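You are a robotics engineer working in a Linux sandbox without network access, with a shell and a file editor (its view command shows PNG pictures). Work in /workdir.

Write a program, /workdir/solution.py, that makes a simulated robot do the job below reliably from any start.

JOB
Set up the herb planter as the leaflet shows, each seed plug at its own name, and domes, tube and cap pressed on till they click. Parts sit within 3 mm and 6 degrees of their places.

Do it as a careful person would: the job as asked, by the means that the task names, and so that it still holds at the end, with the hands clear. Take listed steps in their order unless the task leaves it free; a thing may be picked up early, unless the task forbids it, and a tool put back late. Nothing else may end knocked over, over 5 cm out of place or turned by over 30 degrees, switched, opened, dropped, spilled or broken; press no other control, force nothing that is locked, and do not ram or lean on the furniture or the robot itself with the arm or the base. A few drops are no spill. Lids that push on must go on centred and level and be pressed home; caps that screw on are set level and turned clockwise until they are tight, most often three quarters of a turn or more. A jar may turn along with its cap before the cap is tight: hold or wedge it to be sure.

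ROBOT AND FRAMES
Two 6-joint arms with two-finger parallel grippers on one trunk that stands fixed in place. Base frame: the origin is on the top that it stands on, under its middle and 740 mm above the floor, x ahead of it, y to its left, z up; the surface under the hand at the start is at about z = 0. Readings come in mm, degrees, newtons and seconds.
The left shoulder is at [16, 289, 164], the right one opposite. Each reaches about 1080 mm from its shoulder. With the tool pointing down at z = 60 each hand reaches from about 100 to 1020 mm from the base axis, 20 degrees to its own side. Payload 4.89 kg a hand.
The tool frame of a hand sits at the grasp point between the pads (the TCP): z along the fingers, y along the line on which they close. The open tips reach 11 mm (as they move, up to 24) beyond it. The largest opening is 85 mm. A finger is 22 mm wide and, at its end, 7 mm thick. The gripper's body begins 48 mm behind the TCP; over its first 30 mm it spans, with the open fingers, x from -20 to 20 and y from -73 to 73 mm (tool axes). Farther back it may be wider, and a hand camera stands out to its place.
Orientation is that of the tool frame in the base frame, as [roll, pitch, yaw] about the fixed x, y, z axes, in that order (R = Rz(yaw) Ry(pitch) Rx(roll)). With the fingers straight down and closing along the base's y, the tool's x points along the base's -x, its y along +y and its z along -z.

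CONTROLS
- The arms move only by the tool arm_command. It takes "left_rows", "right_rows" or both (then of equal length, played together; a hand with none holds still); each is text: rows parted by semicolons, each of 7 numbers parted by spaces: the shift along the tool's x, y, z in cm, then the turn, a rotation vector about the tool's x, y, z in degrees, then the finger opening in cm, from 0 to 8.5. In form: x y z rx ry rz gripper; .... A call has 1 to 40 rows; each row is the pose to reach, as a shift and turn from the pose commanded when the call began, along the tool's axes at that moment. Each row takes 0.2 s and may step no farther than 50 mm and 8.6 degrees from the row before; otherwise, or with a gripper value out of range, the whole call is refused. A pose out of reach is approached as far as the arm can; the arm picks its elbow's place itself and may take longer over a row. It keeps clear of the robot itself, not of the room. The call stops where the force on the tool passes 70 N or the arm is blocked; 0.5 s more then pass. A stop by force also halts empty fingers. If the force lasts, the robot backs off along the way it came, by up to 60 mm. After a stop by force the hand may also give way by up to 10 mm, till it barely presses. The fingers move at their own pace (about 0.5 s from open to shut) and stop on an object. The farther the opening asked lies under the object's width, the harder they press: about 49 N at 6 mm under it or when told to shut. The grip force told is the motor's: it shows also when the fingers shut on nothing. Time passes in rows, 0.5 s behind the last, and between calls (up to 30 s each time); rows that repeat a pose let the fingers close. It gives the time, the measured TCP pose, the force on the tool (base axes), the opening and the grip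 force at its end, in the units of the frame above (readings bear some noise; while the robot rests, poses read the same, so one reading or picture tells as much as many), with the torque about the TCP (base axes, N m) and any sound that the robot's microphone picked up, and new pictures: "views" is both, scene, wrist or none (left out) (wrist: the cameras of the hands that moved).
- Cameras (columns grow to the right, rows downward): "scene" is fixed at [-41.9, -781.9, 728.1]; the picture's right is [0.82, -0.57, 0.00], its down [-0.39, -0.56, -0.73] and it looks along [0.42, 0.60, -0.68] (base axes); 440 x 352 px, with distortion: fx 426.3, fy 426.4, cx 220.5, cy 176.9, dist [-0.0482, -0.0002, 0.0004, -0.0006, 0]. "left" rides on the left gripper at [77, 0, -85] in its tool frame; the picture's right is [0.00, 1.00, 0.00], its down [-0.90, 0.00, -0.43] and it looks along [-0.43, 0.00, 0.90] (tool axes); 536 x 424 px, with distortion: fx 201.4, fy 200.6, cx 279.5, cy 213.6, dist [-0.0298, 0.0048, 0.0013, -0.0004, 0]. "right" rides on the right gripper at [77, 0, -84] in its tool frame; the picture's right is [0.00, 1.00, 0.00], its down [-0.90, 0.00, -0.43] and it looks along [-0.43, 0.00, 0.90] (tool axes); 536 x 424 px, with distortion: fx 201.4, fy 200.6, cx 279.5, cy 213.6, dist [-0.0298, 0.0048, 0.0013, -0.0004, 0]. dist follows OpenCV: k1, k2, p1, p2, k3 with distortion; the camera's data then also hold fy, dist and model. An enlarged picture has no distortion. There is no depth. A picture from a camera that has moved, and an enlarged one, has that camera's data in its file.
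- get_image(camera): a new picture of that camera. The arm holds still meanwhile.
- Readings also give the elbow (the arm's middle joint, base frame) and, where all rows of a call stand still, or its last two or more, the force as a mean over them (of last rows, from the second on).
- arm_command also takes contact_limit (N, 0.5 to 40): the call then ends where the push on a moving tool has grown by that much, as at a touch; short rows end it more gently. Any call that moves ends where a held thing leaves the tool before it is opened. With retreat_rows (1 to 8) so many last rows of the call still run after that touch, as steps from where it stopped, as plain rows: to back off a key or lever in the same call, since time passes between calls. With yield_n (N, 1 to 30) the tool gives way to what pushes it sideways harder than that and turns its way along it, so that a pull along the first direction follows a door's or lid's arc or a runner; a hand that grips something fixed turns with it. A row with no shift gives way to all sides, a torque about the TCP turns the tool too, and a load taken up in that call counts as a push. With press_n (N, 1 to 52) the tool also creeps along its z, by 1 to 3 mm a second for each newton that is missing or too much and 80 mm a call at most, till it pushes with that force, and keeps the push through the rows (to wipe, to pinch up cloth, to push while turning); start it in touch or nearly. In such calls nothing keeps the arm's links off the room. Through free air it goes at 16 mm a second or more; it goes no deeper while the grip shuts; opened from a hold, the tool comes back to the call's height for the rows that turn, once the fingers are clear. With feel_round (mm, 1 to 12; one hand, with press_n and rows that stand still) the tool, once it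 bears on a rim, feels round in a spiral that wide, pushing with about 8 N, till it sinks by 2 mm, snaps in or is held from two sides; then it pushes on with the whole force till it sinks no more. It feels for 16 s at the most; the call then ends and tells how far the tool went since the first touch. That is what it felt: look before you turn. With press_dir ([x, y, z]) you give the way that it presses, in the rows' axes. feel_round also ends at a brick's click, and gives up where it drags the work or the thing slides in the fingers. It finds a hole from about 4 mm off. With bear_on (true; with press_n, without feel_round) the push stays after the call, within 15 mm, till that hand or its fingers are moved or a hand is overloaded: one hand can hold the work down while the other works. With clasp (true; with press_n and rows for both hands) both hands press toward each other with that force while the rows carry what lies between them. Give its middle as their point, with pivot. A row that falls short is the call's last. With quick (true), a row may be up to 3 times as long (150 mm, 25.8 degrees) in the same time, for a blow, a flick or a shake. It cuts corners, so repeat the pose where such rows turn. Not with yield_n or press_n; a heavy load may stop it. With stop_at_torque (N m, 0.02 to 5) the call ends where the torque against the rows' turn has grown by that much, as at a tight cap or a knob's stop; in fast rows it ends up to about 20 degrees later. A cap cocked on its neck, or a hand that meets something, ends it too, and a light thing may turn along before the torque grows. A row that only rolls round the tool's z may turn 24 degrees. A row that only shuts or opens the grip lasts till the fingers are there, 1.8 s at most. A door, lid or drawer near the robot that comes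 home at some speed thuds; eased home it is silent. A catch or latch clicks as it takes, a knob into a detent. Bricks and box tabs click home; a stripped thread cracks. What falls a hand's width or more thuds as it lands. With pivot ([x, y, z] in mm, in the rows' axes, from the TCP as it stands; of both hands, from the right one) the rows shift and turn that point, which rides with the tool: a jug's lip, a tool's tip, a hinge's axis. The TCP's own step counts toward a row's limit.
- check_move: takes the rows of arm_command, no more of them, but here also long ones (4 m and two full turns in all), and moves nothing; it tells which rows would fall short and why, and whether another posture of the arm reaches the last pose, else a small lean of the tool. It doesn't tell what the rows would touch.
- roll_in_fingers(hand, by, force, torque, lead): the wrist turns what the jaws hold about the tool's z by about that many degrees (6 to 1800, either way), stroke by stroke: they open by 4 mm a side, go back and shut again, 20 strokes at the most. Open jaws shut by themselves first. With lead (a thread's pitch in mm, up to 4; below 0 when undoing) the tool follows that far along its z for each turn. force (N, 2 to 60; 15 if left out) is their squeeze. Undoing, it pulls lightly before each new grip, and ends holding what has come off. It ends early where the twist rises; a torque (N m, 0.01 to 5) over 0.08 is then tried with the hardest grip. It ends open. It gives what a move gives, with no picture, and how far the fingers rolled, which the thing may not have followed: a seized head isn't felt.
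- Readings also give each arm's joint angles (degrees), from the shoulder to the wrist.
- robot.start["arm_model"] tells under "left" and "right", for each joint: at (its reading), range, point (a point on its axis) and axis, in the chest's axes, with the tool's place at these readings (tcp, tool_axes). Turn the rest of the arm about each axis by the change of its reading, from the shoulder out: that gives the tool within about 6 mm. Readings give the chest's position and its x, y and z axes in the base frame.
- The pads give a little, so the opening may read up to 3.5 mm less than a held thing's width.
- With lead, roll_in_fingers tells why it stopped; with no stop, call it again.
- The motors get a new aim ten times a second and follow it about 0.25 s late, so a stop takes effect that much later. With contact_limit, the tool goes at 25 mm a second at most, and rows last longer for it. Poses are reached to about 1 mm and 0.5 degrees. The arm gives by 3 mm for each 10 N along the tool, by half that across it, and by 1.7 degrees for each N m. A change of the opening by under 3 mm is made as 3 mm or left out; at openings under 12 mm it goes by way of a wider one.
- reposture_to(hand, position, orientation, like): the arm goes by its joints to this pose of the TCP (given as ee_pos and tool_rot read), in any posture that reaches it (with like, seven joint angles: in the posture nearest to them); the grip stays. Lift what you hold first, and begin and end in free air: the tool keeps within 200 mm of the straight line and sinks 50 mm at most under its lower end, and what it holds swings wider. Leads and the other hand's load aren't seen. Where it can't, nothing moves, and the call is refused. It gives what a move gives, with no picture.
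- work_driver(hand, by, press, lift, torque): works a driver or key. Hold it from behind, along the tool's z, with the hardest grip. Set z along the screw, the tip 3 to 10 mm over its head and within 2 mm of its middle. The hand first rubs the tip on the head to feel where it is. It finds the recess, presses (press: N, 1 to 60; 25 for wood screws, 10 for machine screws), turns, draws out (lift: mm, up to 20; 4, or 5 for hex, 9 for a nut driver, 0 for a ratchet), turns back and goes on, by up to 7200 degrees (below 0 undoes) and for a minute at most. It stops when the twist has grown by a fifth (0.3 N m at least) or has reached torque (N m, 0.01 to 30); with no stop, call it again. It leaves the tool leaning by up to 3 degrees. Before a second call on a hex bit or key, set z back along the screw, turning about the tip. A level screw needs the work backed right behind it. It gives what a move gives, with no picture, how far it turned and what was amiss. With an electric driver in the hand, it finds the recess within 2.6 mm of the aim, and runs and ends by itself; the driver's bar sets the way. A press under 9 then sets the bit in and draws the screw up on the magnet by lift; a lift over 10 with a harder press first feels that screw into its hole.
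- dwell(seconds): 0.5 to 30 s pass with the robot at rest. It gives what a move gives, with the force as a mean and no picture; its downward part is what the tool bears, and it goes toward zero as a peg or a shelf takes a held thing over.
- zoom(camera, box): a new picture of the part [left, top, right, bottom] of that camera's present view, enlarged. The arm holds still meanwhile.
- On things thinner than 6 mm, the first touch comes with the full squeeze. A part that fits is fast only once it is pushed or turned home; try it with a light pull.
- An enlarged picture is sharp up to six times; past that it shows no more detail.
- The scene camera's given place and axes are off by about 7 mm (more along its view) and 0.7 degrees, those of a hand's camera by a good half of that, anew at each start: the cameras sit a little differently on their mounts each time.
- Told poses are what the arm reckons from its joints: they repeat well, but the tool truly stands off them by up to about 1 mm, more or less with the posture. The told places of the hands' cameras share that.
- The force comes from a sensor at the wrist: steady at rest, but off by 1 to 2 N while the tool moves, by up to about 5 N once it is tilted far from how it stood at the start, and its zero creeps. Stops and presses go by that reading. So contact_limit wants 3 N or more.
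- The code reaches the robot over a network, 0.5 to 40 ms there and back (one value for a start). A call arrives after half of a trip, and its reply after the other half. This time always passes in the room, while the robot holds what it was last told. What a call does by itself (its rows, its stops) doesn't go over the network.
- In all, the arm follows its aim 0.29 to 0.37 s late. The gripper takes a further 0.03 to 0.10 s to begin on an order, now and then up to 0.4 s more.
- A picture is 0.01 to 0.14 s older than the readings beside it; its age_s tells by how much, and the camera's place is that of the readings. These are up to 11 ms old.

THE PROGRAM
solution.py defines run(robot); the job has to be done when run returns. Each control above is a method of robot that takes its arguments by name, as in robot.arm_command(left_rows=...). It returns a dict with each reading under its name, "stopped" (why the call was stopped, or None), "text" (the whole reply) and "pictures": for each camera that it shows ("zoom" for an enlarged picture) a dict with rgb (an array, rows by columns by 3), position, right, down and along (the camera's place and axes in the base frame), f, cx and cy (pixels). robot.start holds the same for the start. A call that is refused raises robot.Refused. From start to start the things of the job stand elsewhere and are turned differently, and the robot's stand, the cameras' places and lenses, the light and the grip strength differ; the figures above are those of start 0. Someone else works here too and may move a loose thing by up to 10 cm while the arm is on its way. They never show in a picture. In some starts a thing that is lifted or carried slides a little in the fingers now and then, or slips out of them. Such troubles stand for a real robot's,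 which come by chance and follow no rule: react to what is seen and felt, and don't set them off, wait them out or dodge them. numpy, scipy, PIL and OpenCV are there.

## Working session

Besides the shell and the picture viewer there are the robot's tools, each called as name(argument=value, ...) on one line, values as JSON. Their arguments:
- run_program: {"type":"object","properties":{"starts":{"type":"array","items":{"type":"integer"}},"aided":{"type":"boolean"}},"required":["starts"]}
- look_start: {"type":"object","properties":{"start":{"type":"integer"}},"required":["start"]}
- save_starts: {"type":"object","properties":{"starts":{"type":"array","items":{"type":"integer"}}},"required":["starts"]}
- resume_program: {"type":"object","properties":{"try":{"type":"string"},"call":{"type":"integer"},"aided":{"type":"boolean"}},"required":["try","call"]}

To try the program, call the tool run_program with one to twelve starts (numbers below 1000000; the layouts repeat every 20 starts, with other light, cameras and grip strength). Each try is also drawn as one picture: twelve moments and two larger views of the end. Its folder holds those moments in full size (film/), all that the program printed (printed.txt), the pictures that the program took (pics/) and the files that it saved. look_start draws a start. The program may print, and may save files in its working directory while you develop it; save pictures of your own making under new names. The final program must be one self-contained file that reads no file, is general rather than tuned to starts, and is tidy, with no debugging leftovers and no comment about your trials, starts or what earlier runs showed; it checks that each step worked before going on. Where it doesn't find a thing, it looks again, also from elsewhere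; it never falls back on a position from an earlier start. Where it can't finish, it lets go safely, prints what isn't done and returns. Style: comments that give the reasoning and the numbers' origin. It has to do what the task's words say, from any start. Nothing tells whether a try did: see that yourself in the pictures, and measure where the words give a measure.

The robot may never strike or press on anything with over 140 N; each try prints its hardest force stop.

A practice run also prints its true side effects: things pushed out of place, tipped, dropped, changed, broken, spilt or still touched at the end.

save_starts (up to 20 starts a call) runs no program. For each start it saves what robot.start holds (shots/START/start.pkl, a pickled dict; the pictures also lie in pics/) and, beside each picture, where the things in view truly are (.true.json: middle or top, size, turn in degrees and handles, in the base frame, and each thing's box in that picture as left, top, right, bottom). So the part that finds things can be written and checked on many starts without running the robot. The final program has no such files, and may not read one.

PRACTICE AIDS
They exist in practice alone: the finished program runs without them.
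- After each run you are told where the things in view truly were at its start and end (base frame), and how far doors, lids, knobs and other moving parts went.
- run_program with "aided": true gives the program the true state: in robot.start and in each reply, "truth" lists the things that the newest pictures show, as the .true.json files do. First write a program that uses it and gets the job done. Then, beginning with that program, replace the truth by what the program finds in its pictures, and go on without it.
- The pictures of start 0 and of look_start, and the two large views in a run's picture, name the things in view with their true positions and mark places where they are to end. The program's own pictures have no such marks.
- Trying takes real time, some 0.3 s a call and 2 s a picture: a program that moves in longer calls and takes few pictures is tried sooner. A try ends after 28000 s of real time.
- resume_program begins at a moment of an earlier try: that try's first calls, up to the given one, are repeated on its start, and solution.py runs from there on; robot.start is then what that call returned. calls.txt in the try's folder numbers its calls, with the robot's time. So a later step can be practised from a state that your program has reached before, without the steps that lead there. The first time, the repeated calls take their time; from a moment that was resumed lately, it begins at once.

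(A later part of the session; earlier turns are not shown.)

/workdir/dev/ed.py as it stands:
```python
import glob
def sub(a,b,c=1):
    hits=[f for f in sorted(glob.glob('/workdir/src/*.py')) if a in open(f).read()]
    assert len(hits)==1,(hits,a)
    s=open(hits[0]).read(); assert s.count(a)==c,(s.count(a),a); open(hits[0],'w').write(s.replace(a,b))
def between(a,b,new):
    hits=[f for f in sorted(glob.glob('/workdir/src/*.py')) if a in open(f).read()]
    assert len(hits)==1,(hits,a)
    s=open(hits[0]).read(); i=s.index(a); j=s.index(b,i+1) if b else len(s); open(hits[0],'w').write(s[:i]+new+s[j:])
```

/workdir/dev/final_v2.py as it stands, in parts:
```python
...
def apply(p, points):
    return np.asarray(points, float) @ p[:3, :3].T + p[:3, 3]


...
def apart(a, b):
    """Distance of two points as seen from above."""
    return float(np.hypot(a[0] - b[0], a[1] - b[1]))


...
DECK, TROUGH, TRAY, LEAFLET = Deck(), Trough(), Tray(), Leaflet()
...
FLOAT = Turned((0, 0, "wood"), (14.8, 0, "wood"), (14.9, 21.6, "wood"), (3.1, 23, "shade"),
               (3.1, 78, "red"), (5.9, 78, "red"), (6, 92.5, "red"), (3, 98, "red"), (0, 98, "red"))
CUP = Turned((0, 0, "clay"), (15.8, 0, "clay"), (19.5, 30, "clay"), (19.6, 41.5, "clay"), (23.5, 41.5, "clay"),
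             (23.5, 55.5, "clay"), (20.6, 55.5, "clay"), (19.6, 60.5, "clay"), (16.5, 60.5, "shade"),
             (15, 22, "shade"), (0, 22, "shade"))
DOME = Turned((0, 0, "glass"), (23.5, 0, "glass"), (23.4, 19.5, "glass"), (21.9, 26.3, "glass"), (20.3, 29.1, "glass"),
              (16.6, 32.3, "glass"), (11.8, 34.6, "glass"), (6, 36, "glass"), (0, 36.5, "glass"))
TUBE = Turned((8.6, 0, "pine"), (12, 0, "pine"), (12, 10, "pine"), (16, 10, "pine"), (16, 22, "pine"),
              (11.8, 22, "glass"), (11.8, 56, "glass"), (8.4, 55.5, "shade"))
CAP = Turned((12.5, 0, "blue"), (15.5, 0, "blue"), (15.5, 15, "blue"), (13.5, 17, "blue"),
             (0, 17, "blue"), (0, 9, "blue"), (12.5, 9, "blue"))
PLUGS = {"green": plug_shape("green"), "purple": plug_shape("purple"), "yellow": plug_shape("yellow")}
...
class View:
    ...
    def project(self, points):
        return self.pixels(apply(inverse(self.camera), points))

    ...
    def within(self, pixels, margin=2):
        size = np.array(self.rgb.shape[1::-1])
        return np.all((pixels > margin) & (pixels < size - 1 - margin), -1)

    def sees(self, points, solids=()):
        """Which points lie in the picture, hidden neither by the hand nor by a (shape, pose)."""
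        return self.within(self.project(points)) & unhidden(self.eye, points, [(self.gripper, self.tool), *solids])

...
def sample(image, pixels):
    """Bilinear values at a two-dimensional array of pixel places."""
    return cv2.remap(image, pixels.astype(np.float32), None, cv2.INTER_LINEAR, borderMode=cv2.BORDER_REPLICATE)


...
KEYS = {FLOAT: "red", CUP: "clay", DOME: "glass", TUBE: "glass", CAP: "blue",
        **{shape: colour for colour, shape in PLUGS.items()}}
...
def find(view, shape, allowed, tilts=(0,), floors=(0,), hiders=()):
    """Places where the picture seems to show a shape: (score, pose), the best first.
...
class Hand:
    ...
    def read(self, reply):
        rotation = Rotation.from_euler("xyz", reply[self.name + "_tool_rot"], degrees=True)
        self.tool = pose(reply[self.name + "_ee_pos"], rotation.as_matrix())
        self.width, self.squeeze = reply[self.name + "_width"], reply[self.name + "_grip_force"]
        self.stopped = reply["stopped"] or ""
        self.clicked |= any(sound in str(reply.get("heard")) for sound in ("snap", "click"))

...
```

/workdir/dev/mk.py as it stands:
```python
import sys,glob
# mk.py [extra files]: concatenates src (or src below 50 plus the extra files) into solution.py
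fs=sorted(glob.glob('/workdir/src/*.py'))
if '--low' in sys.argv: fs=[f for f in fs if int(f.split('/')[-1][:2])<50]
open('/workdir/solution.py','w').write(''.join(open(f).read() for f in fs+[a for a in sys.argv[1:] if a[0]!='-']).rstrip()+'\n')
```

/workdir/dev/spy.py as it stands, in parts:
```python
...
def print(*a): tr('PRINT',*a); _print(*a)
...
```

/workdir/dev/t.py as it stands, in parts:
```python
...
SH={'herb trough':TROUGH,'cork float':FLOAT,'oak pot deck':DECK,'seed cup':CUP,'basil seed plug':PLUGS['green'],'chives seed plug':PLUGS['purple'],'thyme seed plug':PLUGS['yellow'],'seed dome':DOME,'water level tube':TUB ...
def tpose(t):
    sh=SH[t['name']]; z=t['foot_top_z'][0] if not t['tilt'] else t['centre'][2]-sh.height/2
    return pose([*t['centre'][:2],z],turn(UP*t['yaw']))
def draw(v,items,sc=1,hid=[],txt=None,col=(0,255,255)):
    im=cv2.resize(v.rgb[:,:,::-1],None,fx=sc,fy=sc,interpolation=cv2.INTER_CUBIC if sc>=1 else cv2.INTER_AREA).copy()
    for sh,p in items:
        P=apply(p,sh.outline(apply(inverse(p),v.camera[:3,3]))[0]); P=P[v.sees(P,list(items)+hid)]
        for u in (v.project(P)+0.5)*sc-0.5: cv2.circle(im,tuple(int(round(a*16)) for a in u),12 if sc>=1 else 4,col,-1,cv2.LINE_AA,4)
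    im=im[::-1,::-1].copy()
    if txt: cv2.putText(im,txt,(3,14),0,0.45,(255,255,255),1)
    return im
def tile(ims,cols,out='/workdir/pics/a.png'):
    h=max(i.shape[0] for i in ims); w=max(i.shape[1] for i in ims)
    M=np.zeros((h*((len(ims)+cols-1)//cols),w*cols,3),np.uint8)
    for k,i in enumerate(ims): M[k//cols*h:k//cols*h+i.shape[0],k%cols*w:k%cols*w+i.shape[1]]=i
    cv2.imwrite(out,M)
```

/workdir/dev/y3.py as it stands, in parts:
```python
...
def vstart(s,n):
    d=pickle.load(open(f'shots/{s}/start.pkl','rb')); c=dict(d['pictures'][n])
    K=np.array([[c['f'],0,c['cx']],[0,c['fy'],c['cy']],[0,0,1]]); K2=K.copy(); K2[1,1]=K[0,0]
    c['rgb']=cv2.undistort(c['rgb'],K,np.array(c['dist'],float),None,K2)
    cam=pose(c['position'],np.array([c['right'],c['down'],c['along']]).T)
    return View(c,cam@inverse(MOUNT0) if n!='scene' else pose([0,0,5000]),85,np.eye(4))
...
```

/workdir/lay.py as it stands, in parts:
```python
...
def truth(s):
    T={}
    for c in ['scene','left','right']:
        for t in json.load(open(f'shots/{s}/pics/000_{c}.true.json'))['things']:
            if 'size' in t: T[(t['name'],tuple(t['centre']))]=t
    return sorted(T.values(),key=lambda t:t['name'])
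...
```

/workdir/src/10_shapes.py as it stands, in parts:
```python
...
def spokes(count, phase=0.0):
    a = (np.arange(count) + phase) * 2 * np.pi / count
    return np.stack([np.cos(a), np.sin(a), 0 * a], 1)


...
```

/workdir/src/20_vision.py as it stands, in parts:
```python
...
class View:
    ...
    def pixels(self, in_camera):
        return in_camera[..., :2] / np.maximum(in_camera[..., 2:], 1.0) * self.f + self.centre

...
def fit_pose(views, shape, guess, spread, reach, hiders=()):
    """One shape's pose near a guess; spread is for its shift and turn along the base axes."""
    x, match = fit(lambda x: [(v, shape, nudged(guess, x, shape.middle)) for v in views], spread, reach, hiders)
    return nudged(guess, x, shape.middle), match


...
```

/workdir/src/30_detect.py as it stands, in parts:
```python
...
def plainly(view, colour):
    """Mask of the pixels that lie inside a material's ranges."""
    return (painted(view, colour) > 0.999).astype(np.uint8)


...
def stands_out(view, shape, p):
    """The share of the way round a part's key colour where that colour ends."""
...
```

```bash
cd /workdir && grep -n "PAINT_MARGIN\|plainly" src/*.py | cut -c1-120 && cat > dev/y6.py <<'EOF'
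# ranks the saved starts by how extreme their light is
exec(open('/workdir/dev/y3.py').read().split('def one')[0])
def stats(s):
    out={}; T=truth(s%20); tr=[t for t in T if t['name']=='herb trough'][0]; c=np.array(tr['centre'])*[1,1,0]
    for n in('left','right','scene'):
        v=vstart(s,n); hsv=cv2.cvtColor(v.smooth/255,cv2.COLOR_RGB2HSV)
        if n=='scene':
            for k,dy in(('L',290),('M',0),('R',-300)):
                P=np.array([(c[0]+x,-90+dy+y,0) for x in range(-150,151,10) for y in range(-120,121,10)],float); u=v.project(P); u=u[v.within(u)]
                out['v'+k]=np.percentile(sample(hsv[...,2],u[None]),60) if len(u)>30 else np.nan
        else:
            w=(hsv[...,0]>10)&(hsv[...,0]<45)&(hsv[...,1]>0.3)&(hsv[...,2]>0.35)
            out['h'+n[0]]=np.median(hsv[w][:,0]); out['s'+n[0]]=np.median(hsv[w][:,1]); out['b'+n[0]]=np.percentile(hsv[...,2],90); out['g'+n[0]]=v.grain*100
    return s,out
if __name__=='__main__':
    S=dict(Pool(2).map(stats,sorted(int(x.split('/')[1]) for x in glob.glob('shots/*'))))
    for k in S[0]:
        o=sorted((v[k],s) for s,v in S.items() if v[k]==v[k]); f=lambda l:' '.join('%d:%.2f'%(s,x) for x,s in l)
        print(k,f(o[:4]),'| %.2f |'%o[len(o)//2][0],f(o[-5:]),' (104 %.2f 126 %.2f)'%(S[104][k],S[126][k]))
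EOF
OMP_NUM_THREADS=1 OPENBLAS_NUM_THREADS=1 python dev/y6.py
cat > dev/y7.py <<'EOF'
# true and false scores of find() on the start pictures, for a given build
exec(open('/workdir/dev/y3.py').read().split('def one')[0])
if sys.argv[1]=='old': exec(open('/workdir/dev/final_v2.py').read()); SH={'seed cup':CUP,'cork float':FLOAT,'basil seed plug':PLUGS['green'],'chives seed plug':PLUGS['purple'],'thyme seed plug':PLUGS['yellow'],'seed dome':DOME,'water level tube':TUBE,'filler cap':CAP,'herb trough':TROUGH,'oak pot deck':DECK}
def one(s):
    T=truth(s%20); R=[]; lx=[t for t in T if 'leaflet' in t['name']]
    xm=lx[0]['centre'][0]-62 if lx else 560
    ok=lambda P:(P[:,0]>70)&(P[:,0]<xm)&(np.abs(P[:,1]+80)<560)
    hid=[(TROUGH,tpose(t)) for t in T if t['name']=='herb trough']
    for n in('left','right'):
        v=vstart(s,n)
        for name,sh in SH.items():
            if sh not in KEYS: continue
            F=find(v,sh,ok,(0,),(2,),hid); tp=[tpose(t) for t in T if t['name']==name]
            for k,p in enumerate(tp):
                if v.sees(apply(p,sh.skin[::3,0]),hid).mean()>0.9: R.append((name,'T',max([f for f,q in F if apart(q[:3,3],p[:3,3])<14],default=0),s,n))
            R.append((name,'F',max([f for f,q in F if all(apart(q[:3,3],p[:3,3])>30 for p in tp)],default=0),s,n))
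    return R
if __name__=='__main__':
    R=sum(Pool(2).map(one,sorted(int(x.split('/')[1]) for x in glob.glob('shots/*')),1),[])
    for name in SH:
        t=sorted((r[2],r[3]) for r in R if r[:2]==(name,'T')); f=sorted((r[2],r[3]) for r in R if r[:2]==(name,'F'))
        g=lambda l:' '.join('%d:%.2f'%(s,x) for x,s in l)
        if t: print(name[:9].ljust(9),len(t),'T',g(t[:4]),'med %.2f'%t[len(t)//2][0],'| F',g(f[-3:]),'n>.15:',sum(x>.15 for x,_ in f))
EOF
for b in old new; do echo $b; time OMP_NUM_THREADS=1 OPENBLAS_NUM_THREADS=1 python dev/y7.py $b; done 2>&1 | grep -v '^$\|user\|sys'
```

```text
src/30_detect.py:13:PAINT_MARGIN = np.array([5, 0.08, 0.12], np.float32)  # about what a camera's cast can add to each
src/30_detect.py:32:        outside = (np.maximum(low - hsv, 0) / room + np.maximum(hsv - high, 0)) / PAINT_MARGIN
src/30_detect.py:38:def plainly(view, colour):
src/30_detect.py:50:    mask = plainly(view, colour)
src/30_detect.py:90:    return 1 - float(sample(plainly(view, KEYS[shape]), outer[None]).mean())
hl 14:24.38 222:24.54 15:25.58 246:25.59 | 28.52 | 309:31.55 279:31.56 284:31.59 311:31.85 104:32.78  (104 32.78 126 28.21)
sl 225:0.38 314:0.39 301:0.39 250:0.39 | 0.48 | 236:0.55 278:0.55 222:0.55 247:0.56 258:0.56  (104 0.49 126 0.44)
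bl 245:0.53 290:0.54 297:0.55 233:0.55 | 0.68 | 18:0.82 313:0.83 272:0.86 250:0.86 299:0.88  (104 0.66 126 0.76)
gl 225:0.55 314:0.60 299:0.64 18:0.68 | 0.92 | 12:1.26 303:1.27 202:1.28 290:1.31 270:1.34  (104 0.94 126 0.75)
hr 276:25.12 8:25.37 302:25.64 250:25.74 | 28.36 | 274:32.02 11:32.42 303:32.52 16:32.84 256:33.64  (104 28.10 126 28.49)
sr 297:0.35 18:0.36 204:0.36 299:0.36 | 0.44 | 254:0.53 252:0.53 13:0.53 288:0.54 19:0.57  (104 0.51 126 0.41)
br 286:0.53 226:0.56 13:0.58 239:0.58 | 0.68 | 259:0.81 294:0.84 4:0.84 209:0.86 306:0.93  (104 0.73 126 0.80)
gr 301:0.49 294:0.50 303:0.52 297:0.53 | 0.76 | 241:1.01 268:1.01 239:1.04 286:1.05 246:1.05  (104 0.88 126 0.56)
vL 279:0.27 287:0.27 252:0.28 284:0.29 | 0.39 | 289:0.53 266:0.54 6:0.56 263:0.56 250:0.69  (104 0.37 126 0.47)
vM 202:0.32 308:0.35 303:0.35 19:0.37 | 0.56 | 289:0.75 272:0.75 250:0.75 266:0.77 18:0.84  (104 0.53 126 0.70)
vR 252:0.31 279:0.32 287:0.34 222:0.35 | 0.48 | 1:0.62 289:0.63 4:0.63 312:0.65 6:0.68  (104 0.54 126 0.60)
old
seed cup  324 T 221:0.00 250:0.00 222:0.05 261:0.24 med 0.44 | F 317:0.00 225:0.01 241:0.03 n>.15: 0
cork floa 1 T 213:0.54 med 0.54 | F 316:0.00 317:0.00 317:0.00 n>.15: 0
basil see 17 T 297:0.46 4:0.46 218:0.50 268:0.52 med 0.55 | F 317:0.00 226:0.05 261:0.32 n>.15: 1
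chives se 3 T 235:0.52 292:0.53 280:0.56 med 0.53 | F 316:0.00 317:0.00 317:0.00 n>.15: 0
thyme see 11 T 218:0.47 304:0.51 210:0.52 297:0.53 med 0.66 | F 228:0.11 270:0.11 233:0.13 n>.15: 0
seed dome 228 T 200:0.02 255:0.13 0:0.13 286:0.15 med 0.41 | F 228:0.22 308:0.25 203:0.37 n>.15: 68
water lev 3 T 210:0.24 213:0.32 233:0.34 med 0.32 | F 305:0.10 274:0.10 15:0.11 n>.15: 0
filler ca 145 T 200:0.00 300:0.30 222:0.32 255:0.36 med 0.58 | F 281:0.14 306:0.15 3:0.16 n>.15: 1
real	1m53.379s
new
cork floa 1 T 213:0.54 med 0.54 | F 317:0.00 317:0.00 299:0.04 n>.15: 0
seed cup  324 T 221:0.00 222:0.04 275:0.31 209:0.31 med 0.46 | F 248:0.09 258:0.09 222:0.19 n>.15: 1
basil see 17 T 4:0.47 297:0.52 268:0.52 210:0.53 med 0.58 | F 279:0.15 219:0.18 261:0.32 n>.15: 2
chives se 3 T 235:0.52 292:0.53 280:0.56 med 0.53 | F 285:0.08 230:0.08 201:0.09 n>.15: 0
thyme see 11 T 304:0.54 210:0.54 218:0.58 297:0.62 med 0.68 | F 258:0.18 228:0.20 274:0.23 n>.15: 17
seed dome 228 T 200:0.02 255:0.13 0:0.13 286:0.15 med 0.41 | F 308:0.25 248:0.26 203:0.37 n>.15: 91
water lev 3 T 210:0.24 213:0.32 233:0.34 med 0.32 | F 305:0.12 16:0.13 280:0.16 n>.15: 1
filler ca 145 T 200:0.00 300:0.30 222:0.36 240:0.38 med 0.59 | F 281:0.14 306:0.15 3:0.16 n>.15: 1
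real	2m27.111s
```

```bash
cd /workdir && cat > dev/y8.py <<'EOF'
exec(open('/workdir/dev/y3.py').read().split('def one')[0])
ims=[]
for s,n,name in((221,'left','seed cup'),(222,'left','seed cup'),(200,'left','filler cap'),(250,'left','seed cup'),(261,'left','basil seed plug'),(274,'left','thyme seed plug'),(306,'right','filler cap'),(299,'left','seed cup')):
    v=vstart(s,n); sh=SH[name]; F=find(v,sh,lambda P:(P[:,0]>70)&(P[:,0]<570)&(np.abs(P[:,1]+80)<560),(0,),(2,))
    ims.append(draw(v,[(sh,p) for f,p in F[:3]],0.75,txt='%d %s '%(s,name)+' '.join('%.2f'%f for f,p in F[:3]))[60:]); cv2.putText(ims[-1],'%d %s '%(s,name)+' '.join('%.2f'%f for f,p in F[:3]),(3,14),0,0.45,(255,255,255),1)
tile(ims,4)
EOF
python dev/y8.py
```

```text
(no output)
```

View /workdir/pics/a.png

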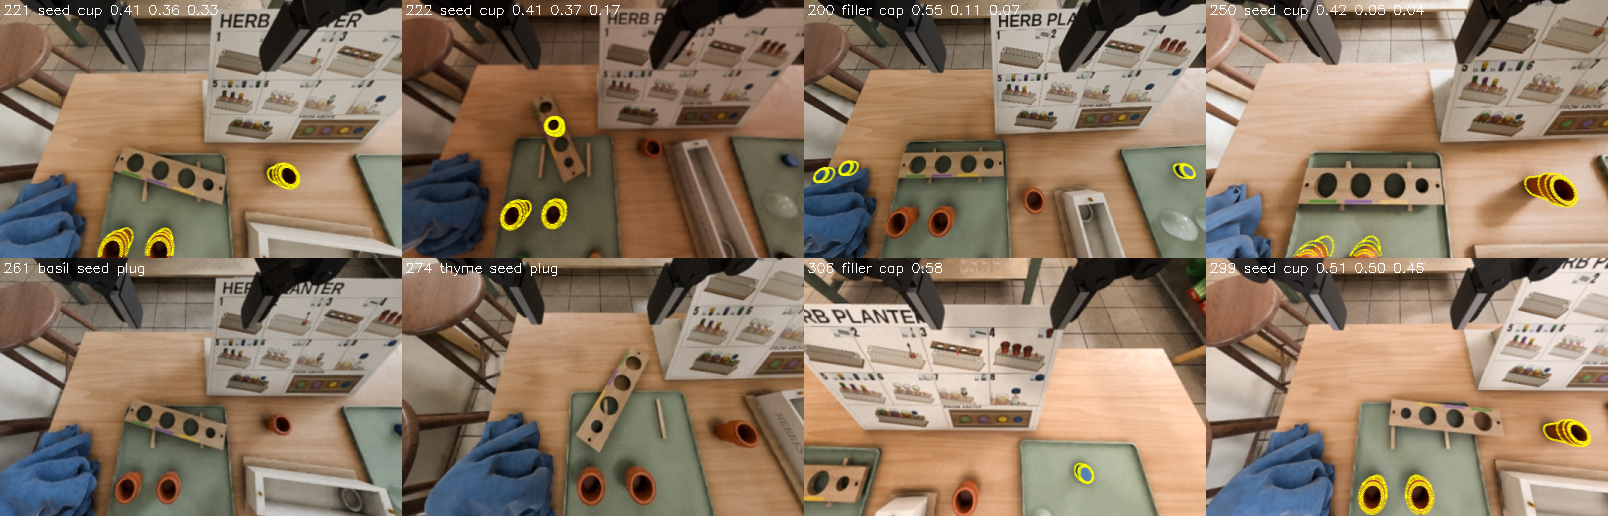

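```bash
cd /workdir && cat > /tmp/edit2.py <<'EOF'
exec(open('/workdir/dev/ed.py').read())
sub('''    return 1 - float(sample(plainly(view, KEYS[shape]), outer[None]).mean())
''','''    # Under a red cast the table passes for clay, but a cup on it is still redder by about 0.4.
    own = np.median(sample(view.shades, pixels[None])[0], 0)
    differs = np.linalg.norm((sample(view.shades, outer[None])[0] - own)[:, 1:], axis=1) > 0.25
    return float(np.mean(differs | (sample(plainly(view, KEYS[shape]), outer[None])[0] == 0)))
''')
EOF
python /tmp/edit2.py && OMP_NUM_THREADS=1 OPENBLAS_NUM_THREADS=1 python dev/y7.py new
cat > dev/y9.py <<'EOF'
exec(open('/workdir/dev/y3.py').read().split('def one')[0])
for s in (222,14,246,258,247,288,252):
  for n in ('left','right'):
    v=vstart(s,n)
    for t in truth(s%20):
        if t['name']=='seed cup' and t['foot_top_z'][0]==0 and v.sees(apply(tpose(t),CUP.skin[:,0])).all():
            p,m=fit_pose([v],CUP,tpose(t),[5,5,0,0,0,0],14); u=v.project(apply(p,CUP.skin[CUP.colours=='clay',0]))
            o=v.project(p[:3,3]+60*spokes(12)); d=np.linalg.norm((sample(v.shades,o[None])[0]-np.median(sample(v.shades,u[None])[0],0))[:,1:],axis=1)
            F=[f for f,q in find(v,CUP,lambda P:(P[:,0]>70)&(P[:,0]<570),(0,),(2,)) if apart(q[:3,3],p[:3,3])<14]
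            print(s,n,'m %.2f so %.2f step %.2f table as clay %.2f'%(m,stands_out(v,CUP,p),np.median(d),sample(plainly(v,'clay'),o[None]).mean()),np.round(F[:1],2))
EOF
python dev/y9.py
```

```text
cork floa 1 T 213:0.62 med 0.62 | F 317:0.00 317:0.00 299:0.04 n>.15: 0
seed cup  324 T 221:0.00 222:0.21 209:0.31 259:0.32 med 0.46 | F 209:0.12 281:0.12 222:0.19 n>.15: 1
basil see 17 T 4:0.49 297:0.52 268:0.52 210:0.53 med 0.58 | F 279:0.15 219:0.18 261:0.35 n>.15: 2
chives se 3 T 292:0.53 280:0.56 235:0.57 med 0.56 | F 285:0.08 230:0.08 201:0.09 n>.15: 0
thyme see 11 T 210:0.54 218:0.58 297:0.62 304:0.65 med 0.69 | F 258:0.18 228:0.20 274:0.23 n>.15: 18
seed dome 228 T 200:0.02 255:0.13 0:0.13 286:0.15 med 0.41 | F 308:0.25 248:0.26 203:0.37 n>.15: 91
water lev 3 T 210:0.24 213:0.32 233:0.34 med 0.32 | F 305:0.12 16:0.13 280:0.16 n>.15: 1
filler ca 145 T 200:0.00 300:0.30 222:0.36 240:0.38 med 0.59 | F 301:0.15 239:0.15 3:0.16 n>.15: 2
222 left m 0.29 so 1.00 step 0.39 table as clay 0.58 [0.21]
222 right m 0.28 so 1.00 step 0.46 table as clay 0.17 [0.27]
14 left m 0.48 so 1.00 step 0.51 table as clay 0.17 [0.48]
14 right m 0.39 so 1.00 step 0.52 table as clay 0.00 [0.39]
246 left m 0.56 so 1.00 step 0.81 table as clay 0.17 [0.57]
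247 left m 0.35 so 1.00 step 0.38 table as clay 0.00 [0.36]
288 left m 0.40 so 1.00 step 0.42 table as clay 0.00 [0.41]
288 right m 0.45 so 1.00 step 0.49 table as clay 0.17 [0.44]
```

```bash
cd /workdir && python dev/mk.py && python -c "import ast;ast.parse(open('solution.py').read())" && awk 'length>120' solution.py | wc -l && sed -i "s/for s,n,name in(.*):/for s,n,name in((221,'right','seed cup'),(200,'right','filler cap'),(261,'right','basil seed plug'),(274,'right','thyme seed plug')):/" dev/y8.py && python dev/y8.py
```

```text
0
```

View /workdir/pics/a.png

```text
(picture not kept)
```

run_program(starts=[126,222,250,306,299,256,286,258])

```text
start 126: the program ran to its end; ended at 652 s after 387 calls; force stops 0; side effects: none; picture: runs/031_start126/film.png
truly, at the start (base frame, mm): herb trough middle [233.0, -24.0, 40.0], turned 2.0 degrees; cork float middle [191.0, 133.0, 53.0], turned -92.0 degrees; oak pot deck middle [388.0, 207.0, 22.0], turned -92.0 degrees; seed cup middle [286.0, 295.0, 35.0], turned -92.0 degrees; basil seed plug middle [201.0, -458.0, 29.0], turned -121.0 degrees; seed cup middle [284.0, 214.0, 35.0], turned -92.0 degrees; chives seed plug middle [187.0, -267.0, 29.0], turned 69.0 degrees; seed cup middle [368.0, -136.0, 31.0], turned -52.0 degrees; thyme seed plug middle [203.0, -378.0, 29.0], turned -41.0 degrees; seed dome middle [315.0, -285.0, 22.0], turned -141.0 degrees; seed dome middle [298.0, -381.0, 22.0], turned -91.0 degrees; seed dome middle [295.0, -461.0, 22.0], turned -91.0 degrees; water level tube middle [196.0, 283.0, 32.0], turned -92.0 degrees; filler cap middle [397.0, -383.0, 13.0], turned -91.0 degrees; herb planter leaflet middle [579.0, -82.0, 133.0], turned -90.0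 degrees; first herb planter tray middle [288.0, 210.0, 8.0], turned -92.0 degrees
truly, at the end (base frame, mm): herb trough middle [233.0, -24.0, 40.0], turned 2.0 degrees; cork float middle [323.0, -21.0, 65.0], turned -90.0 degrees; oak pot deck middle [233.0, -25.0, 76.0], turned 2.0 degrees; seed cup middle [211.0, -25.0, 71.0], turned -69.0 degrees; seed cup middle [149.0, -27.0, 71.0], turned -69.0 degrees; seed cup middle [273.0, -23.0, 71.0], turned -60.0 degrees; seed dome middle [149.0, -27.0, 114.0], turned -159.0 degrees; seed dome middle [211.0, -25.0, 114.0], turned -60.0 degrees; seed dome middle [273.0, -23.0, 114.0], turned -60.0 degrees; water level tube middle [323.0, -22.0, 100.0], turned -80.0 degrees; filler cap middle [323.0, -22.0, 128.0], turned -60.0 degrees; blue t-shirt middle [299.0, 456.0, 39.0], its own corners (two of the hem, then the upper outer ends) [[303.0, 378.0, 7.0], [272.0, 461.0, 2.0], [398.0, 475.0, 1.0], [227.0, 399.0, 3.0]], the middle of its top edge [374.0, 516.0, 7.0], 15% lying open; second herb planter tray middle [298.0, -381.0, 6.0], turned -91.0 degrees
The planter is set up.

start 222: the program ran to its end; ended at 711 s after 407 calls; force stops 0; side effects: none; picture: runs/031_start222/film.png
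truly, at the start (base frame, mm): herb trough middle [407.0, -132.0, 40.0], turned -173.0 degrees; cork float middle [300.0, 122.0, 53.0], turned -89.0 degrees; oak pot deck middle [565.0, 229.0, 17.0], turned -152.0 degrees; seed cup middle [387.0, 289.0, 35.0], turned -89.0 degrees; basil seed plug middle [291.0, -465.0, 29.0], turned -123.0 degrees; seed cup middle [389.0, 207.0, 35.0], turned -89.0 degrees; chives seed plug middle [296.0, -278.0, 29.0], turned -162.0 degrees; seed cup middle [517.0, -19.0, 31.0], turned -162.0 degrees; thyme seed plug middle [295.0, -385.0, 29.0], turned -43.0 degrees; seed dome middle [393.0, -309.0, 22.0], turned -93.0 degrees; seed dome middle [390.0, -389.0, 22.0], turned -93.0 degrees; seed dome middle [386.0, -469.0, 22.0], turned -93.0 degrees; water level tube middle [297.0, 272.0, 32.0], turned -89.0 degrees; filler cap middle [490.0, -394.0, 13.0], turned -93.0 degrees; second herb planter tray middle [390.0, -389.0, 6.0], turned -93.0 degrees; herb planter leaflet middle [675.0, -98.0, 133.0], turned -90.0 degrees
truly, at the end (base frame, mm): herb trough middle [407.0, -132.0, 40.0], turned -173.0 degrees; cork float middle [317.0, -143.0, 65.0], turned -94.0 degrees; oak pot deck middle [406.0, -133.0, 76.0], turned -173.0 degrees; seed cup middle [490.0, -122.0, 71.0], turned -83.0 degrees; seed cup middle [428.0, -130.0, 71.0], turned -73.0 degrees; chives seed plug middle [429.0, -129.0, 87.0], turned -155.0 degrees; seed cup middle [366.0, -137.0, 71.0], turned -155.0 degrees; seed dome middle [490.0, -122.0, 114.0], turned -85.0 degrees; seed dome middle [366.0, -137.0, 114.0], turned -75.0 degrees; seed dome middle [428.0, -130.0, 114.0], turned -46.0 degrees; water level tube middle [317.0, -145.0, 100.0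], turned -93.0 degrees; filler cap middle [317.0, -145.0, 128.0], turned -75.0 degrees; blue t-shirt middle [399.0, 455.0, 39.0], its own corners (two of the hem, then the upper outer ends) [[403.0, 378.0, 7.0], [372.0, 461.0, 2.0], [499.0, 475.0, 1.0], [327.0, 399.0, 3.0]], the middle of its top edge [474.0, 516.0, 7.0], 15% lying open; second herb planter tray middle [390.0, -389.0, 6.0], turned -93.0 degrees
The planter is set up.

start 250: the program ran to its end; ended at 984 s after 462 calls; force stops 0; side effects: none; picture: runs/031_start250/film.png
truly, at the start (base frame, mm): herb trough middle [370.0, -90.0, 40.0], turned -90.0 degrees; cork float middle [314.0, 135.0, 53.0], turned -91.0 degrees; oak pot deck middle [510.0, 213.0, 22.0], turned -91.0 degrees; seed cup middle [406.0, 299.0, 35.0], turned -91.0 degrees; basil seed plug middle [305.0, -465.0, 29.0], turned -120.0 degrees; seed cup middle [405.0, 217.0, 35.0], turned -91.0 degrees; chives seed plug middle [261.0, -303.0, 29.0], turned -45.0 degrees; seed cup middle [504.0, -100.0, 31.0], turned 139.0 degrees; thyme seed plug middle [305.0, -385.0, 29.0], turned -40.0 degrees; seed dome middle [383.0, -310.0, 22.0], turned -34.0 degrees; seed dome middle [400.0, -385.0, 22.0], turned -90.0 degrees; seed dome middle [400.0, -465.0, 22.0], turned -90.0 degrees; filler cap middle [500.0, -385.0, 13.0], turned -90.0 degrees; herb planter leaflet middle [690.0, -133.0, 133.0], turned -89.0 degrees; first herb planter tray middle [410.0, 214.0, 8.0], turned -91.0 degrees; second herb planter tray middle [400.0, -385.0, 6.0], turned -90.0 degrees
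truly, at the end (base frame, mm): herb trough middle [370.0, -90.0, 40.0], turned -90.0 degrees; cork float middle [369.0, -180.0, 65.0], turned -91.0 degrees; oak pot deck middle [370.0, -90.0, 76.0], turned -90.0 degrees; seed cup middle [370.0, -68.0, 71.0], turned -150.0 degrees; seed cup middle [371.0, -6.0, 71.0], turned -121.0 degrees; seed cup middle [370.0, -130.0, 71.0], turned 175.0 degrees; seed dome middle [371.0, -6.0, 114.0], turned 16.0 degrees; seed dome middle [370.0, -130.0, 114.0], turned -33.0 degrees; seed dome middle [370.0, -68.0, 114.0], turned -20.0 degrees; water level tube middle [370.0, -180.0, 100.0], turned -141.0 degrees; filler cap middle [370.0, -180.0, 128.0], turned -30.0 degrees; blue t-shirt middle [399.0, 455.0, 39.0], its own corners (two of the hem, then the upper outer ends) [[403.0, 378.0, 7.0], [372.0, 461.0, 2.0], [499.0, 475.0, 1.0], [327.0, 399.0, 3.0]], the middle of its top edge [474.0, 516.0, 7.0], 15% lying open; second herb planter tray middle [400.0, -385.0, 6.0], turned -90.0 degrees
deck: the planter has been moved
The planter is set up.

start 306: the program ran to its end; ended at 645 s after 385 calls; force stops 0; side effects: none; picture: runs/031_start306/film.png
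truly, at the start (base frame, mm): herb trough middle [233.0, -24.0, 40.0], turned 2.0 degrees; cork float middle [191.0, 133.0, 53.0], turned -92.0 degrees; oak pot deck middle [388.0, 207.0, 22.0], turned -92.0 degrees; seed cup middle [286.0, 295.0, 35.0], turned -92.0 degrees; seed cup middle [284.0, 213.0, 35.0], turned -92.0 degrees; chives seed plug middle [187.0, -267.0, 29.0], turned 69.0 degrees; seed cup middle [368.0, -137.0, 31.0], turned -52.0 degrees; thyme seed plug middle [203.0, -378.0, 29.0], turned -41.0 degrees; seed dome middle [315.0, -285.0, 22.0], turned -141.0 degrees; seed dome middle [297.0, -381.0, 22.0], turned -91.0 degrees; seed dome middle [295.0, -461.0, 22.0], turned -91.0 degrees; water level tube middle [196.0, 283.0, 32.0], turned -92.0 degrees; filler cap middle [397.0, -383.0, 13.0], turned -91.0 degrees; herb planter leaflet middle [579.0, -82.0, 133.0], turned -90.0 degrees; first herb planter tray middle [289.0, 210.0, 8.0], turned -92.0 degrees; blue t-shirt middle [299.0, 455.0, 39.0], its own corners (two of the hem, then the upper outer ends) [[303.0, 378.0, 7.0], [272.0, 461.0, 2.0], [399.0, 475.0, 1.0], [227.0, 399.0, 3.0]], the middle of its top edge [374.0, 516.0, 7.0], 15% lying open
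truly, at the end (base frame, mm): herb trough middle [233.0, -24.0, 40.0], turned 2.0 degrees; cork float middle [323.0, -21.0, 65.0], turned -90.0 degrees; oak pot deck middle [233.0, -24.0, 76.0], turned 1.0 degrees; seed cup middle [212.0, -24.0, 71.0], turned -110.0 degrees; seed cup middle [149.0, -26.0, 71.0], turned -90.0 degrees; seed cup middle [272.0, -23.0, 71.0], turned -63.0 degrees; seed dome middle [149.0, -26.0, 114.0], turned -159.0 degrees; seed dome middle [272.0, -23.0, 114.0], turned -61.0 degrees; seed dome middle [212.0, -24.0, 114.0], turned -70.0 degrees; water level tube middle [323.0, -22.0, 100.0], turned -80.0 degrees; filler cap middle [323.0, -22.0, 128.0], turned -60.0 degrees; blue t-shirt middle [299.0, 455.0, 39.0], its own corners (two of the hem, then the upper outer ends) [[303.0, 378.0, 7.0], [272.0, 461.0, 2.0], [399.0, 475.0, 1.0], [227.0, 399.0, 3.0]], the middle of its top edge [374.0, 516.0, 7.0], 15% lying open; second herb planter tray middle [297.0, -381.0, 6.0], turned -91.0 degrees
The planter is set up.

start 299: the program ran to its end; ended at 644 s after 384 calls; force stops 0; side effects: none; picture: runs/031_start299/film.png
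truly, at the start (base frame, mm): herb trough middle [378.0, -88.0, 40.0], turned -95.0 degrees; cork float middle [305.0, 125.0, 53.0], turned -90.0 degrees; oak pot deck middle [523.0, 138.0, 22.0], turned 84.0 degrees; seed cup middle [395.0, 290.0, 35.0], turned -90.0 degrees; basil seed plug middle [286.0, -468.0, 29.0], turned -125.0 degrees; seed cup middle [395.0, 208.0, 35.0], turned -90.0 degrees; chives seed plug middle [259.0, -284.0, 29.0], turned -165.0 degrees; seed cup middle [492.0, -114.0, 31.0], turned 136.0 degrees; thyme seed plug middle [294.0, -388.0, 29.0], turned -45.0 degrees; seed dome middle [406.0, -304.0, 22.0], turned -83.0 degrees; seed dome middle [389.0, -397.0, 22.0], turned -95.0 degrees; seed dome middle [381.0, -477.0, 22.0], turned -95.0 degrees; water level tube middle [305.0, 275.0, 32.0], turned -90.0 degrees; filler cap middle [488.0, -407.0, 13.0], turned -95.0 degrees; herb planter leaflet middle [685.0, -171.0, 133.0], turned -91.0 degrees; first herb planter tray middle [400.0, 205.0, 8.0], turned -90.0 degrees
truly, at the end (base frame, mm): herb trough middle [378.0, -88.0, 40.0], turned -95.0 degrees; cork float middle [370.0, -177.0, 65.0], turned -96.0 degrees; oak pot deck middle [378.0, -88.0, 76.0], turned -96.0 degrees; seed cup middle [380.0, -66.0, 71.0], turned -125.0 degrees; seed cup middle [387.0, -4.0, 71.0], turned -105.0 degrees; seed cup middle [375.0, -127.0, 71.0], turned 160.0 degrees; seed dome middle [380.0, -66.0, 114.0], turned -98.0 degrees; seed dome middle [375.0, -127.0, 114.0], turned -52.0 degrees; seed dome middle [387.0, -4.0, 114.0], turned -91.0 degrees; water level tube middle [369.0, -178.0, 100.0], turned -145.0 degrees; filler cap middle [369.0, -178.0, 128.0], turned -41.0 degrees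; blue t-shirt middle [399.0, 456.0, 39.0], its own corners (two of the hem, then the upper outer ends) [[403.0, 378.0, 7.0], [372.0, 461.0, 2.0], [498.0, 475.0, 1.0], [327.0, 399.0, 3.0]], the middle of its top edge [474.0, 516.0, 7.0], 15% lying open; second herb planter tray middle [389.0, -397.0, 6.0], turned -95.0 degrees
The planter is set up.

start 256: the program ran to its end; ended at 649 s after 381 calls; force stops 0; side effects: none; picture: runs/031_start256/film.png
truly, at the start (base frame, mm): herb trough middle [373.0, -81.0, 40.0], turned -89.0 degrees; cork float middle [305.0, 125.0, 53.0], turned -90.0 degrees; oak pot deck middle [500.0, 205.0, 22.0], turned -90.0 degrees; seed cup middle [395.0, 290.0, 35.0], turned -90.0 degrees; basil seed plug middle [296.0, -490.0, 29.0], turned -118.0 degrees; seed cup middle [395.0, 208.0, 35.0], turned -90.0 degrees; chives seed plug middle [256.0, -197.0, 25.0], turned -41.0 degrees; seed cup middle [427.0, 117.0, 35.0], turned -95.0 degrees; thyme seed plug middle [294.0, -410.0, 29.0], turned -38.0 degrees; seed dome middle [403.0, -305.0, 22.0], turned 131.0 degrees; seed dome middle [389.0, -406.0, 22.0], turned -88.0 degrees; seed dome middle [391.0, -486.0, 22.0], turned -88.0 degrees; water level tube middle [305.0, 275.0, 32.0], turned -90.0 degrees; filler cap middle [488.0, -403.0, 13.0], turned -88.0 degrees; herb planter leaflet middle [684.0, -117.0, 133.0], turned -88.0 degrees; first herb planter tray middle [400.0, 205.0, 8.0], turned -90.0 degrees
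truly, at the end (base frame, mm): herb trough middle [373.0, -81.0, 40.0], turned -89.0 degrees; cork float middle [373.0, -171.0, 65.0], turned -89.0 degrees; oak pot deck middle [372.0, -81.0, 76.0], turned -89.0 degrees; seed cup middle [372.0, -59.0, 71.0], turned -119.0 degrees; seed cup middle [372.0, 2.0, 71.0], turned -99.0 degrees; seed cup middle [373.0, -121.0, 71.0], turned -153.0 degrees; seed dome middle [372.0, 2.0, 114.0], turned 92.0 degrees; seed dome middle [373.0, -121.0, 114.0], turned -38.0 degrees; seed dome middle [372.0, -59.0, 114.0], turned -48.0 degrees; water level tube middle [373.0, -171.0, 100.0], turned -139.0 degrees; filler cap middle [373.0, -171.0, 128.0], turned -27.0 degrees; blue t-shirt middle [399.0, 455.0, 39.0], its own corners (two of the hem, then the upper outer ends) [[403.0, 378.0, 7.0], [372.0, 461.0, 2.0], [499.0, 475.0, 1.0], [327.0, 399.0, 3.0]], the middle of its top edge [474.0, 516.0, 7.0], 15% lying open; second herb planter tray middle [389.0, -406.0, 6.0], turned -88.0 degrees
The planter is set up.

start 286: the program ran to its end; ended at 1659 s after 636 calls; force stops 0; side effects: none; picture: runs/031_start286/film.png
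truly, at the start (base frame, mm): herb trough middle [233.0, -24.0, 40.0], turned 2.0 degrees; cork float middle [191.0, 133.0, 53.0], turned -92.0 degrees; oak pot deck middle [388.0, 207.0, 22.0], turned -92.0 degrees; seed cup middle [286.0, 295.0, 35.0], turned -92.0 degrees; basil seed plug middle [200.0, -458.0, 29.0], turned -121.0 degrees; seed cup middle [284.0, 213.0, 35.0], turned -92.0 degrees; chives seed plug middle [187.0, -267.0, 29.0], turned 69.0 degrees; seed cup middle [368.0, -137.0, 31.0], turned -52.0 degrees; thyme seed plug middle [203.0, -378.0, 29.0], turned -41.0 degrees; seed dome middle [315.0, -285.0, 22.0], turned -141.0 degrees; seed dome middle [297.0, -381.0, 22.0], turned -91.0 degrees; seed dome middle [295.0, -461.0, 22.0], turned -91.0 degrees; water level tube middle [196.0, 283.0, 32.0], turned -92.0 degrees; filler cap middle [397.0, -383.0, 13.0], turned -91.0 degrees; herb planter leaflet middle [579.0, -82.0, 133.0], turned -90.0 degrees; second herb planter tray middle [297.0, -381.0, 6.0], turned -91.0 degrees
truly, at the end (base frame, mm): herb trough middle [233.0, -24.0, 40.0], turned 2.0 degrees; cork float middle [324.0, -22.0, 65.0], turned -90.0 degrees; oak pot deck middle [232.0, -24.0, 76.0], turned 2.0 degrees; seed cup middle [149.0, -26.0, 71.0], turned -140.0 degrees; seed cup middle [273.0, -23.0, 71.0], turned -55.0 degrees; seed dome middle [273.0, -23.0, 114.0], turned -43.0 degrees; seed dome middle [149.0, -26.0, 114.0], turned -50.0 degrees; water level tube middle [322.0, -21.0, 100.0], turned -83.0 degrees; filler cap middle [322.0, -21.0, 128.0], turned -60.0 degrees; blue t-shirt middle [299.0, 455.0, 39.0], its own corners (two of the hem, then the upper outer ends) [[303.0, 378.0, 7.0], [272.0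, 461.0, 2.0], [399.0, 475.0, 1.0], [227.0, 399.0, 3.0]], the middle of its top edge [374.0, 516.0, 7.0], 15% lying open; second herb planter tray middle [297.0, -381.0, 6.0], turned -91.0 degrees
dome 3: it isn't where it was seen
dome 3: it isn't where it was seen
dome 3: it isn't where it was seen
dome 3: it isn't where it was seen
The planter is set up.

start 258: the program ran to its end; ended at 633 s after 388 calls; force stops 0; side effects: none; picture: runs/031_start258/film.png
truly, at the start (base frame, mm): herb trough middle [321.0, -137.0, 40.0], turned 1.0 degrees; cork float middle [262.0, 73.0, 53.0], turned -87.0 degrees; oak pot deck middle [510.0, 212.0, 20.0], turned -169.0 degrees; seed cup middle [342.0, 243.0, 35.0], turned -87.0 degrees; basil seed plug middle [261.0, -524.0, 29.0], turned -121.0 degrees; seed cup middle [347.0, 161.0, 35.0], turned -87.0 degrees; chives seed plug middle [258.0, -262.0, 25.0], turned 49.0 degrees; seed cup middle [342.0, 53.0, 35.0], turned -21.0 degrees; thyme seed plug middle [262.0, -444.0, 29.0], turned -41.0 degrees; seed dome middle [330.0, -349.0, 22.0], turned -175.0 degrees; seed dome middle [357.0, -445.0, 22.0], turned -91.0 degrees; seed dome middle [356.0, -525.0, 22.0], turned -91.0 degrees; water level tube middle [253.0, 223.0, 32.0], turned -87.0 degrees; filler cap middle [457.0, -446.0, 13.0], turned -91.0 degrees; herb planter leaflet middle [641.0, -122.0, 133.0], turned -91.0 degrees; second herb planter tray middle [357.0, -445.0, 6.0], turned -91.0 degrees
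truly, at the end (base frame, mm): herb trough middle [322.0, -141.0, 40.0], turned 2.0 degrees; cork float middle [412.0, -138.0, 65.0], turned -84.0 degrees; oak pot deck middle [321.0, -141.0, 76.0], turned 2.0 degrees; seed cup middle [362.0, -140.0, 71.0], turned 11.0 degrees; seed dome middle [300.0, -141.0, 114.0], turned 147.0 degrees; seed dome middle [362.0, -140.0, 114.0], turned -70.0 degrees; seed dome middle [238.0, -143.0, 114.0], turned -30.0 degrees; water level tube middle [411.0, -139.0, 100.0], turned -84.0 degrees; filler cap middle [411.0, -139.0, 128.0], turned -68.0 degrees; blue t-shirt middle [349.0, 406.0, 39.0], its own corners (two of the hem, then the upper outer ends) [[353.0, 328.0, 7.0], [322.0, 411.0, 2.0], [448.0, 425.0, 1.0], [277.0, 349.0, 3.0]], the middle of its top edge [424.0, 466.0, 7.0], 15% lying open; second herb planter tray middle [357.0, -445.0, 6.0], turned -91.0 degrees
The planter is set up.
```

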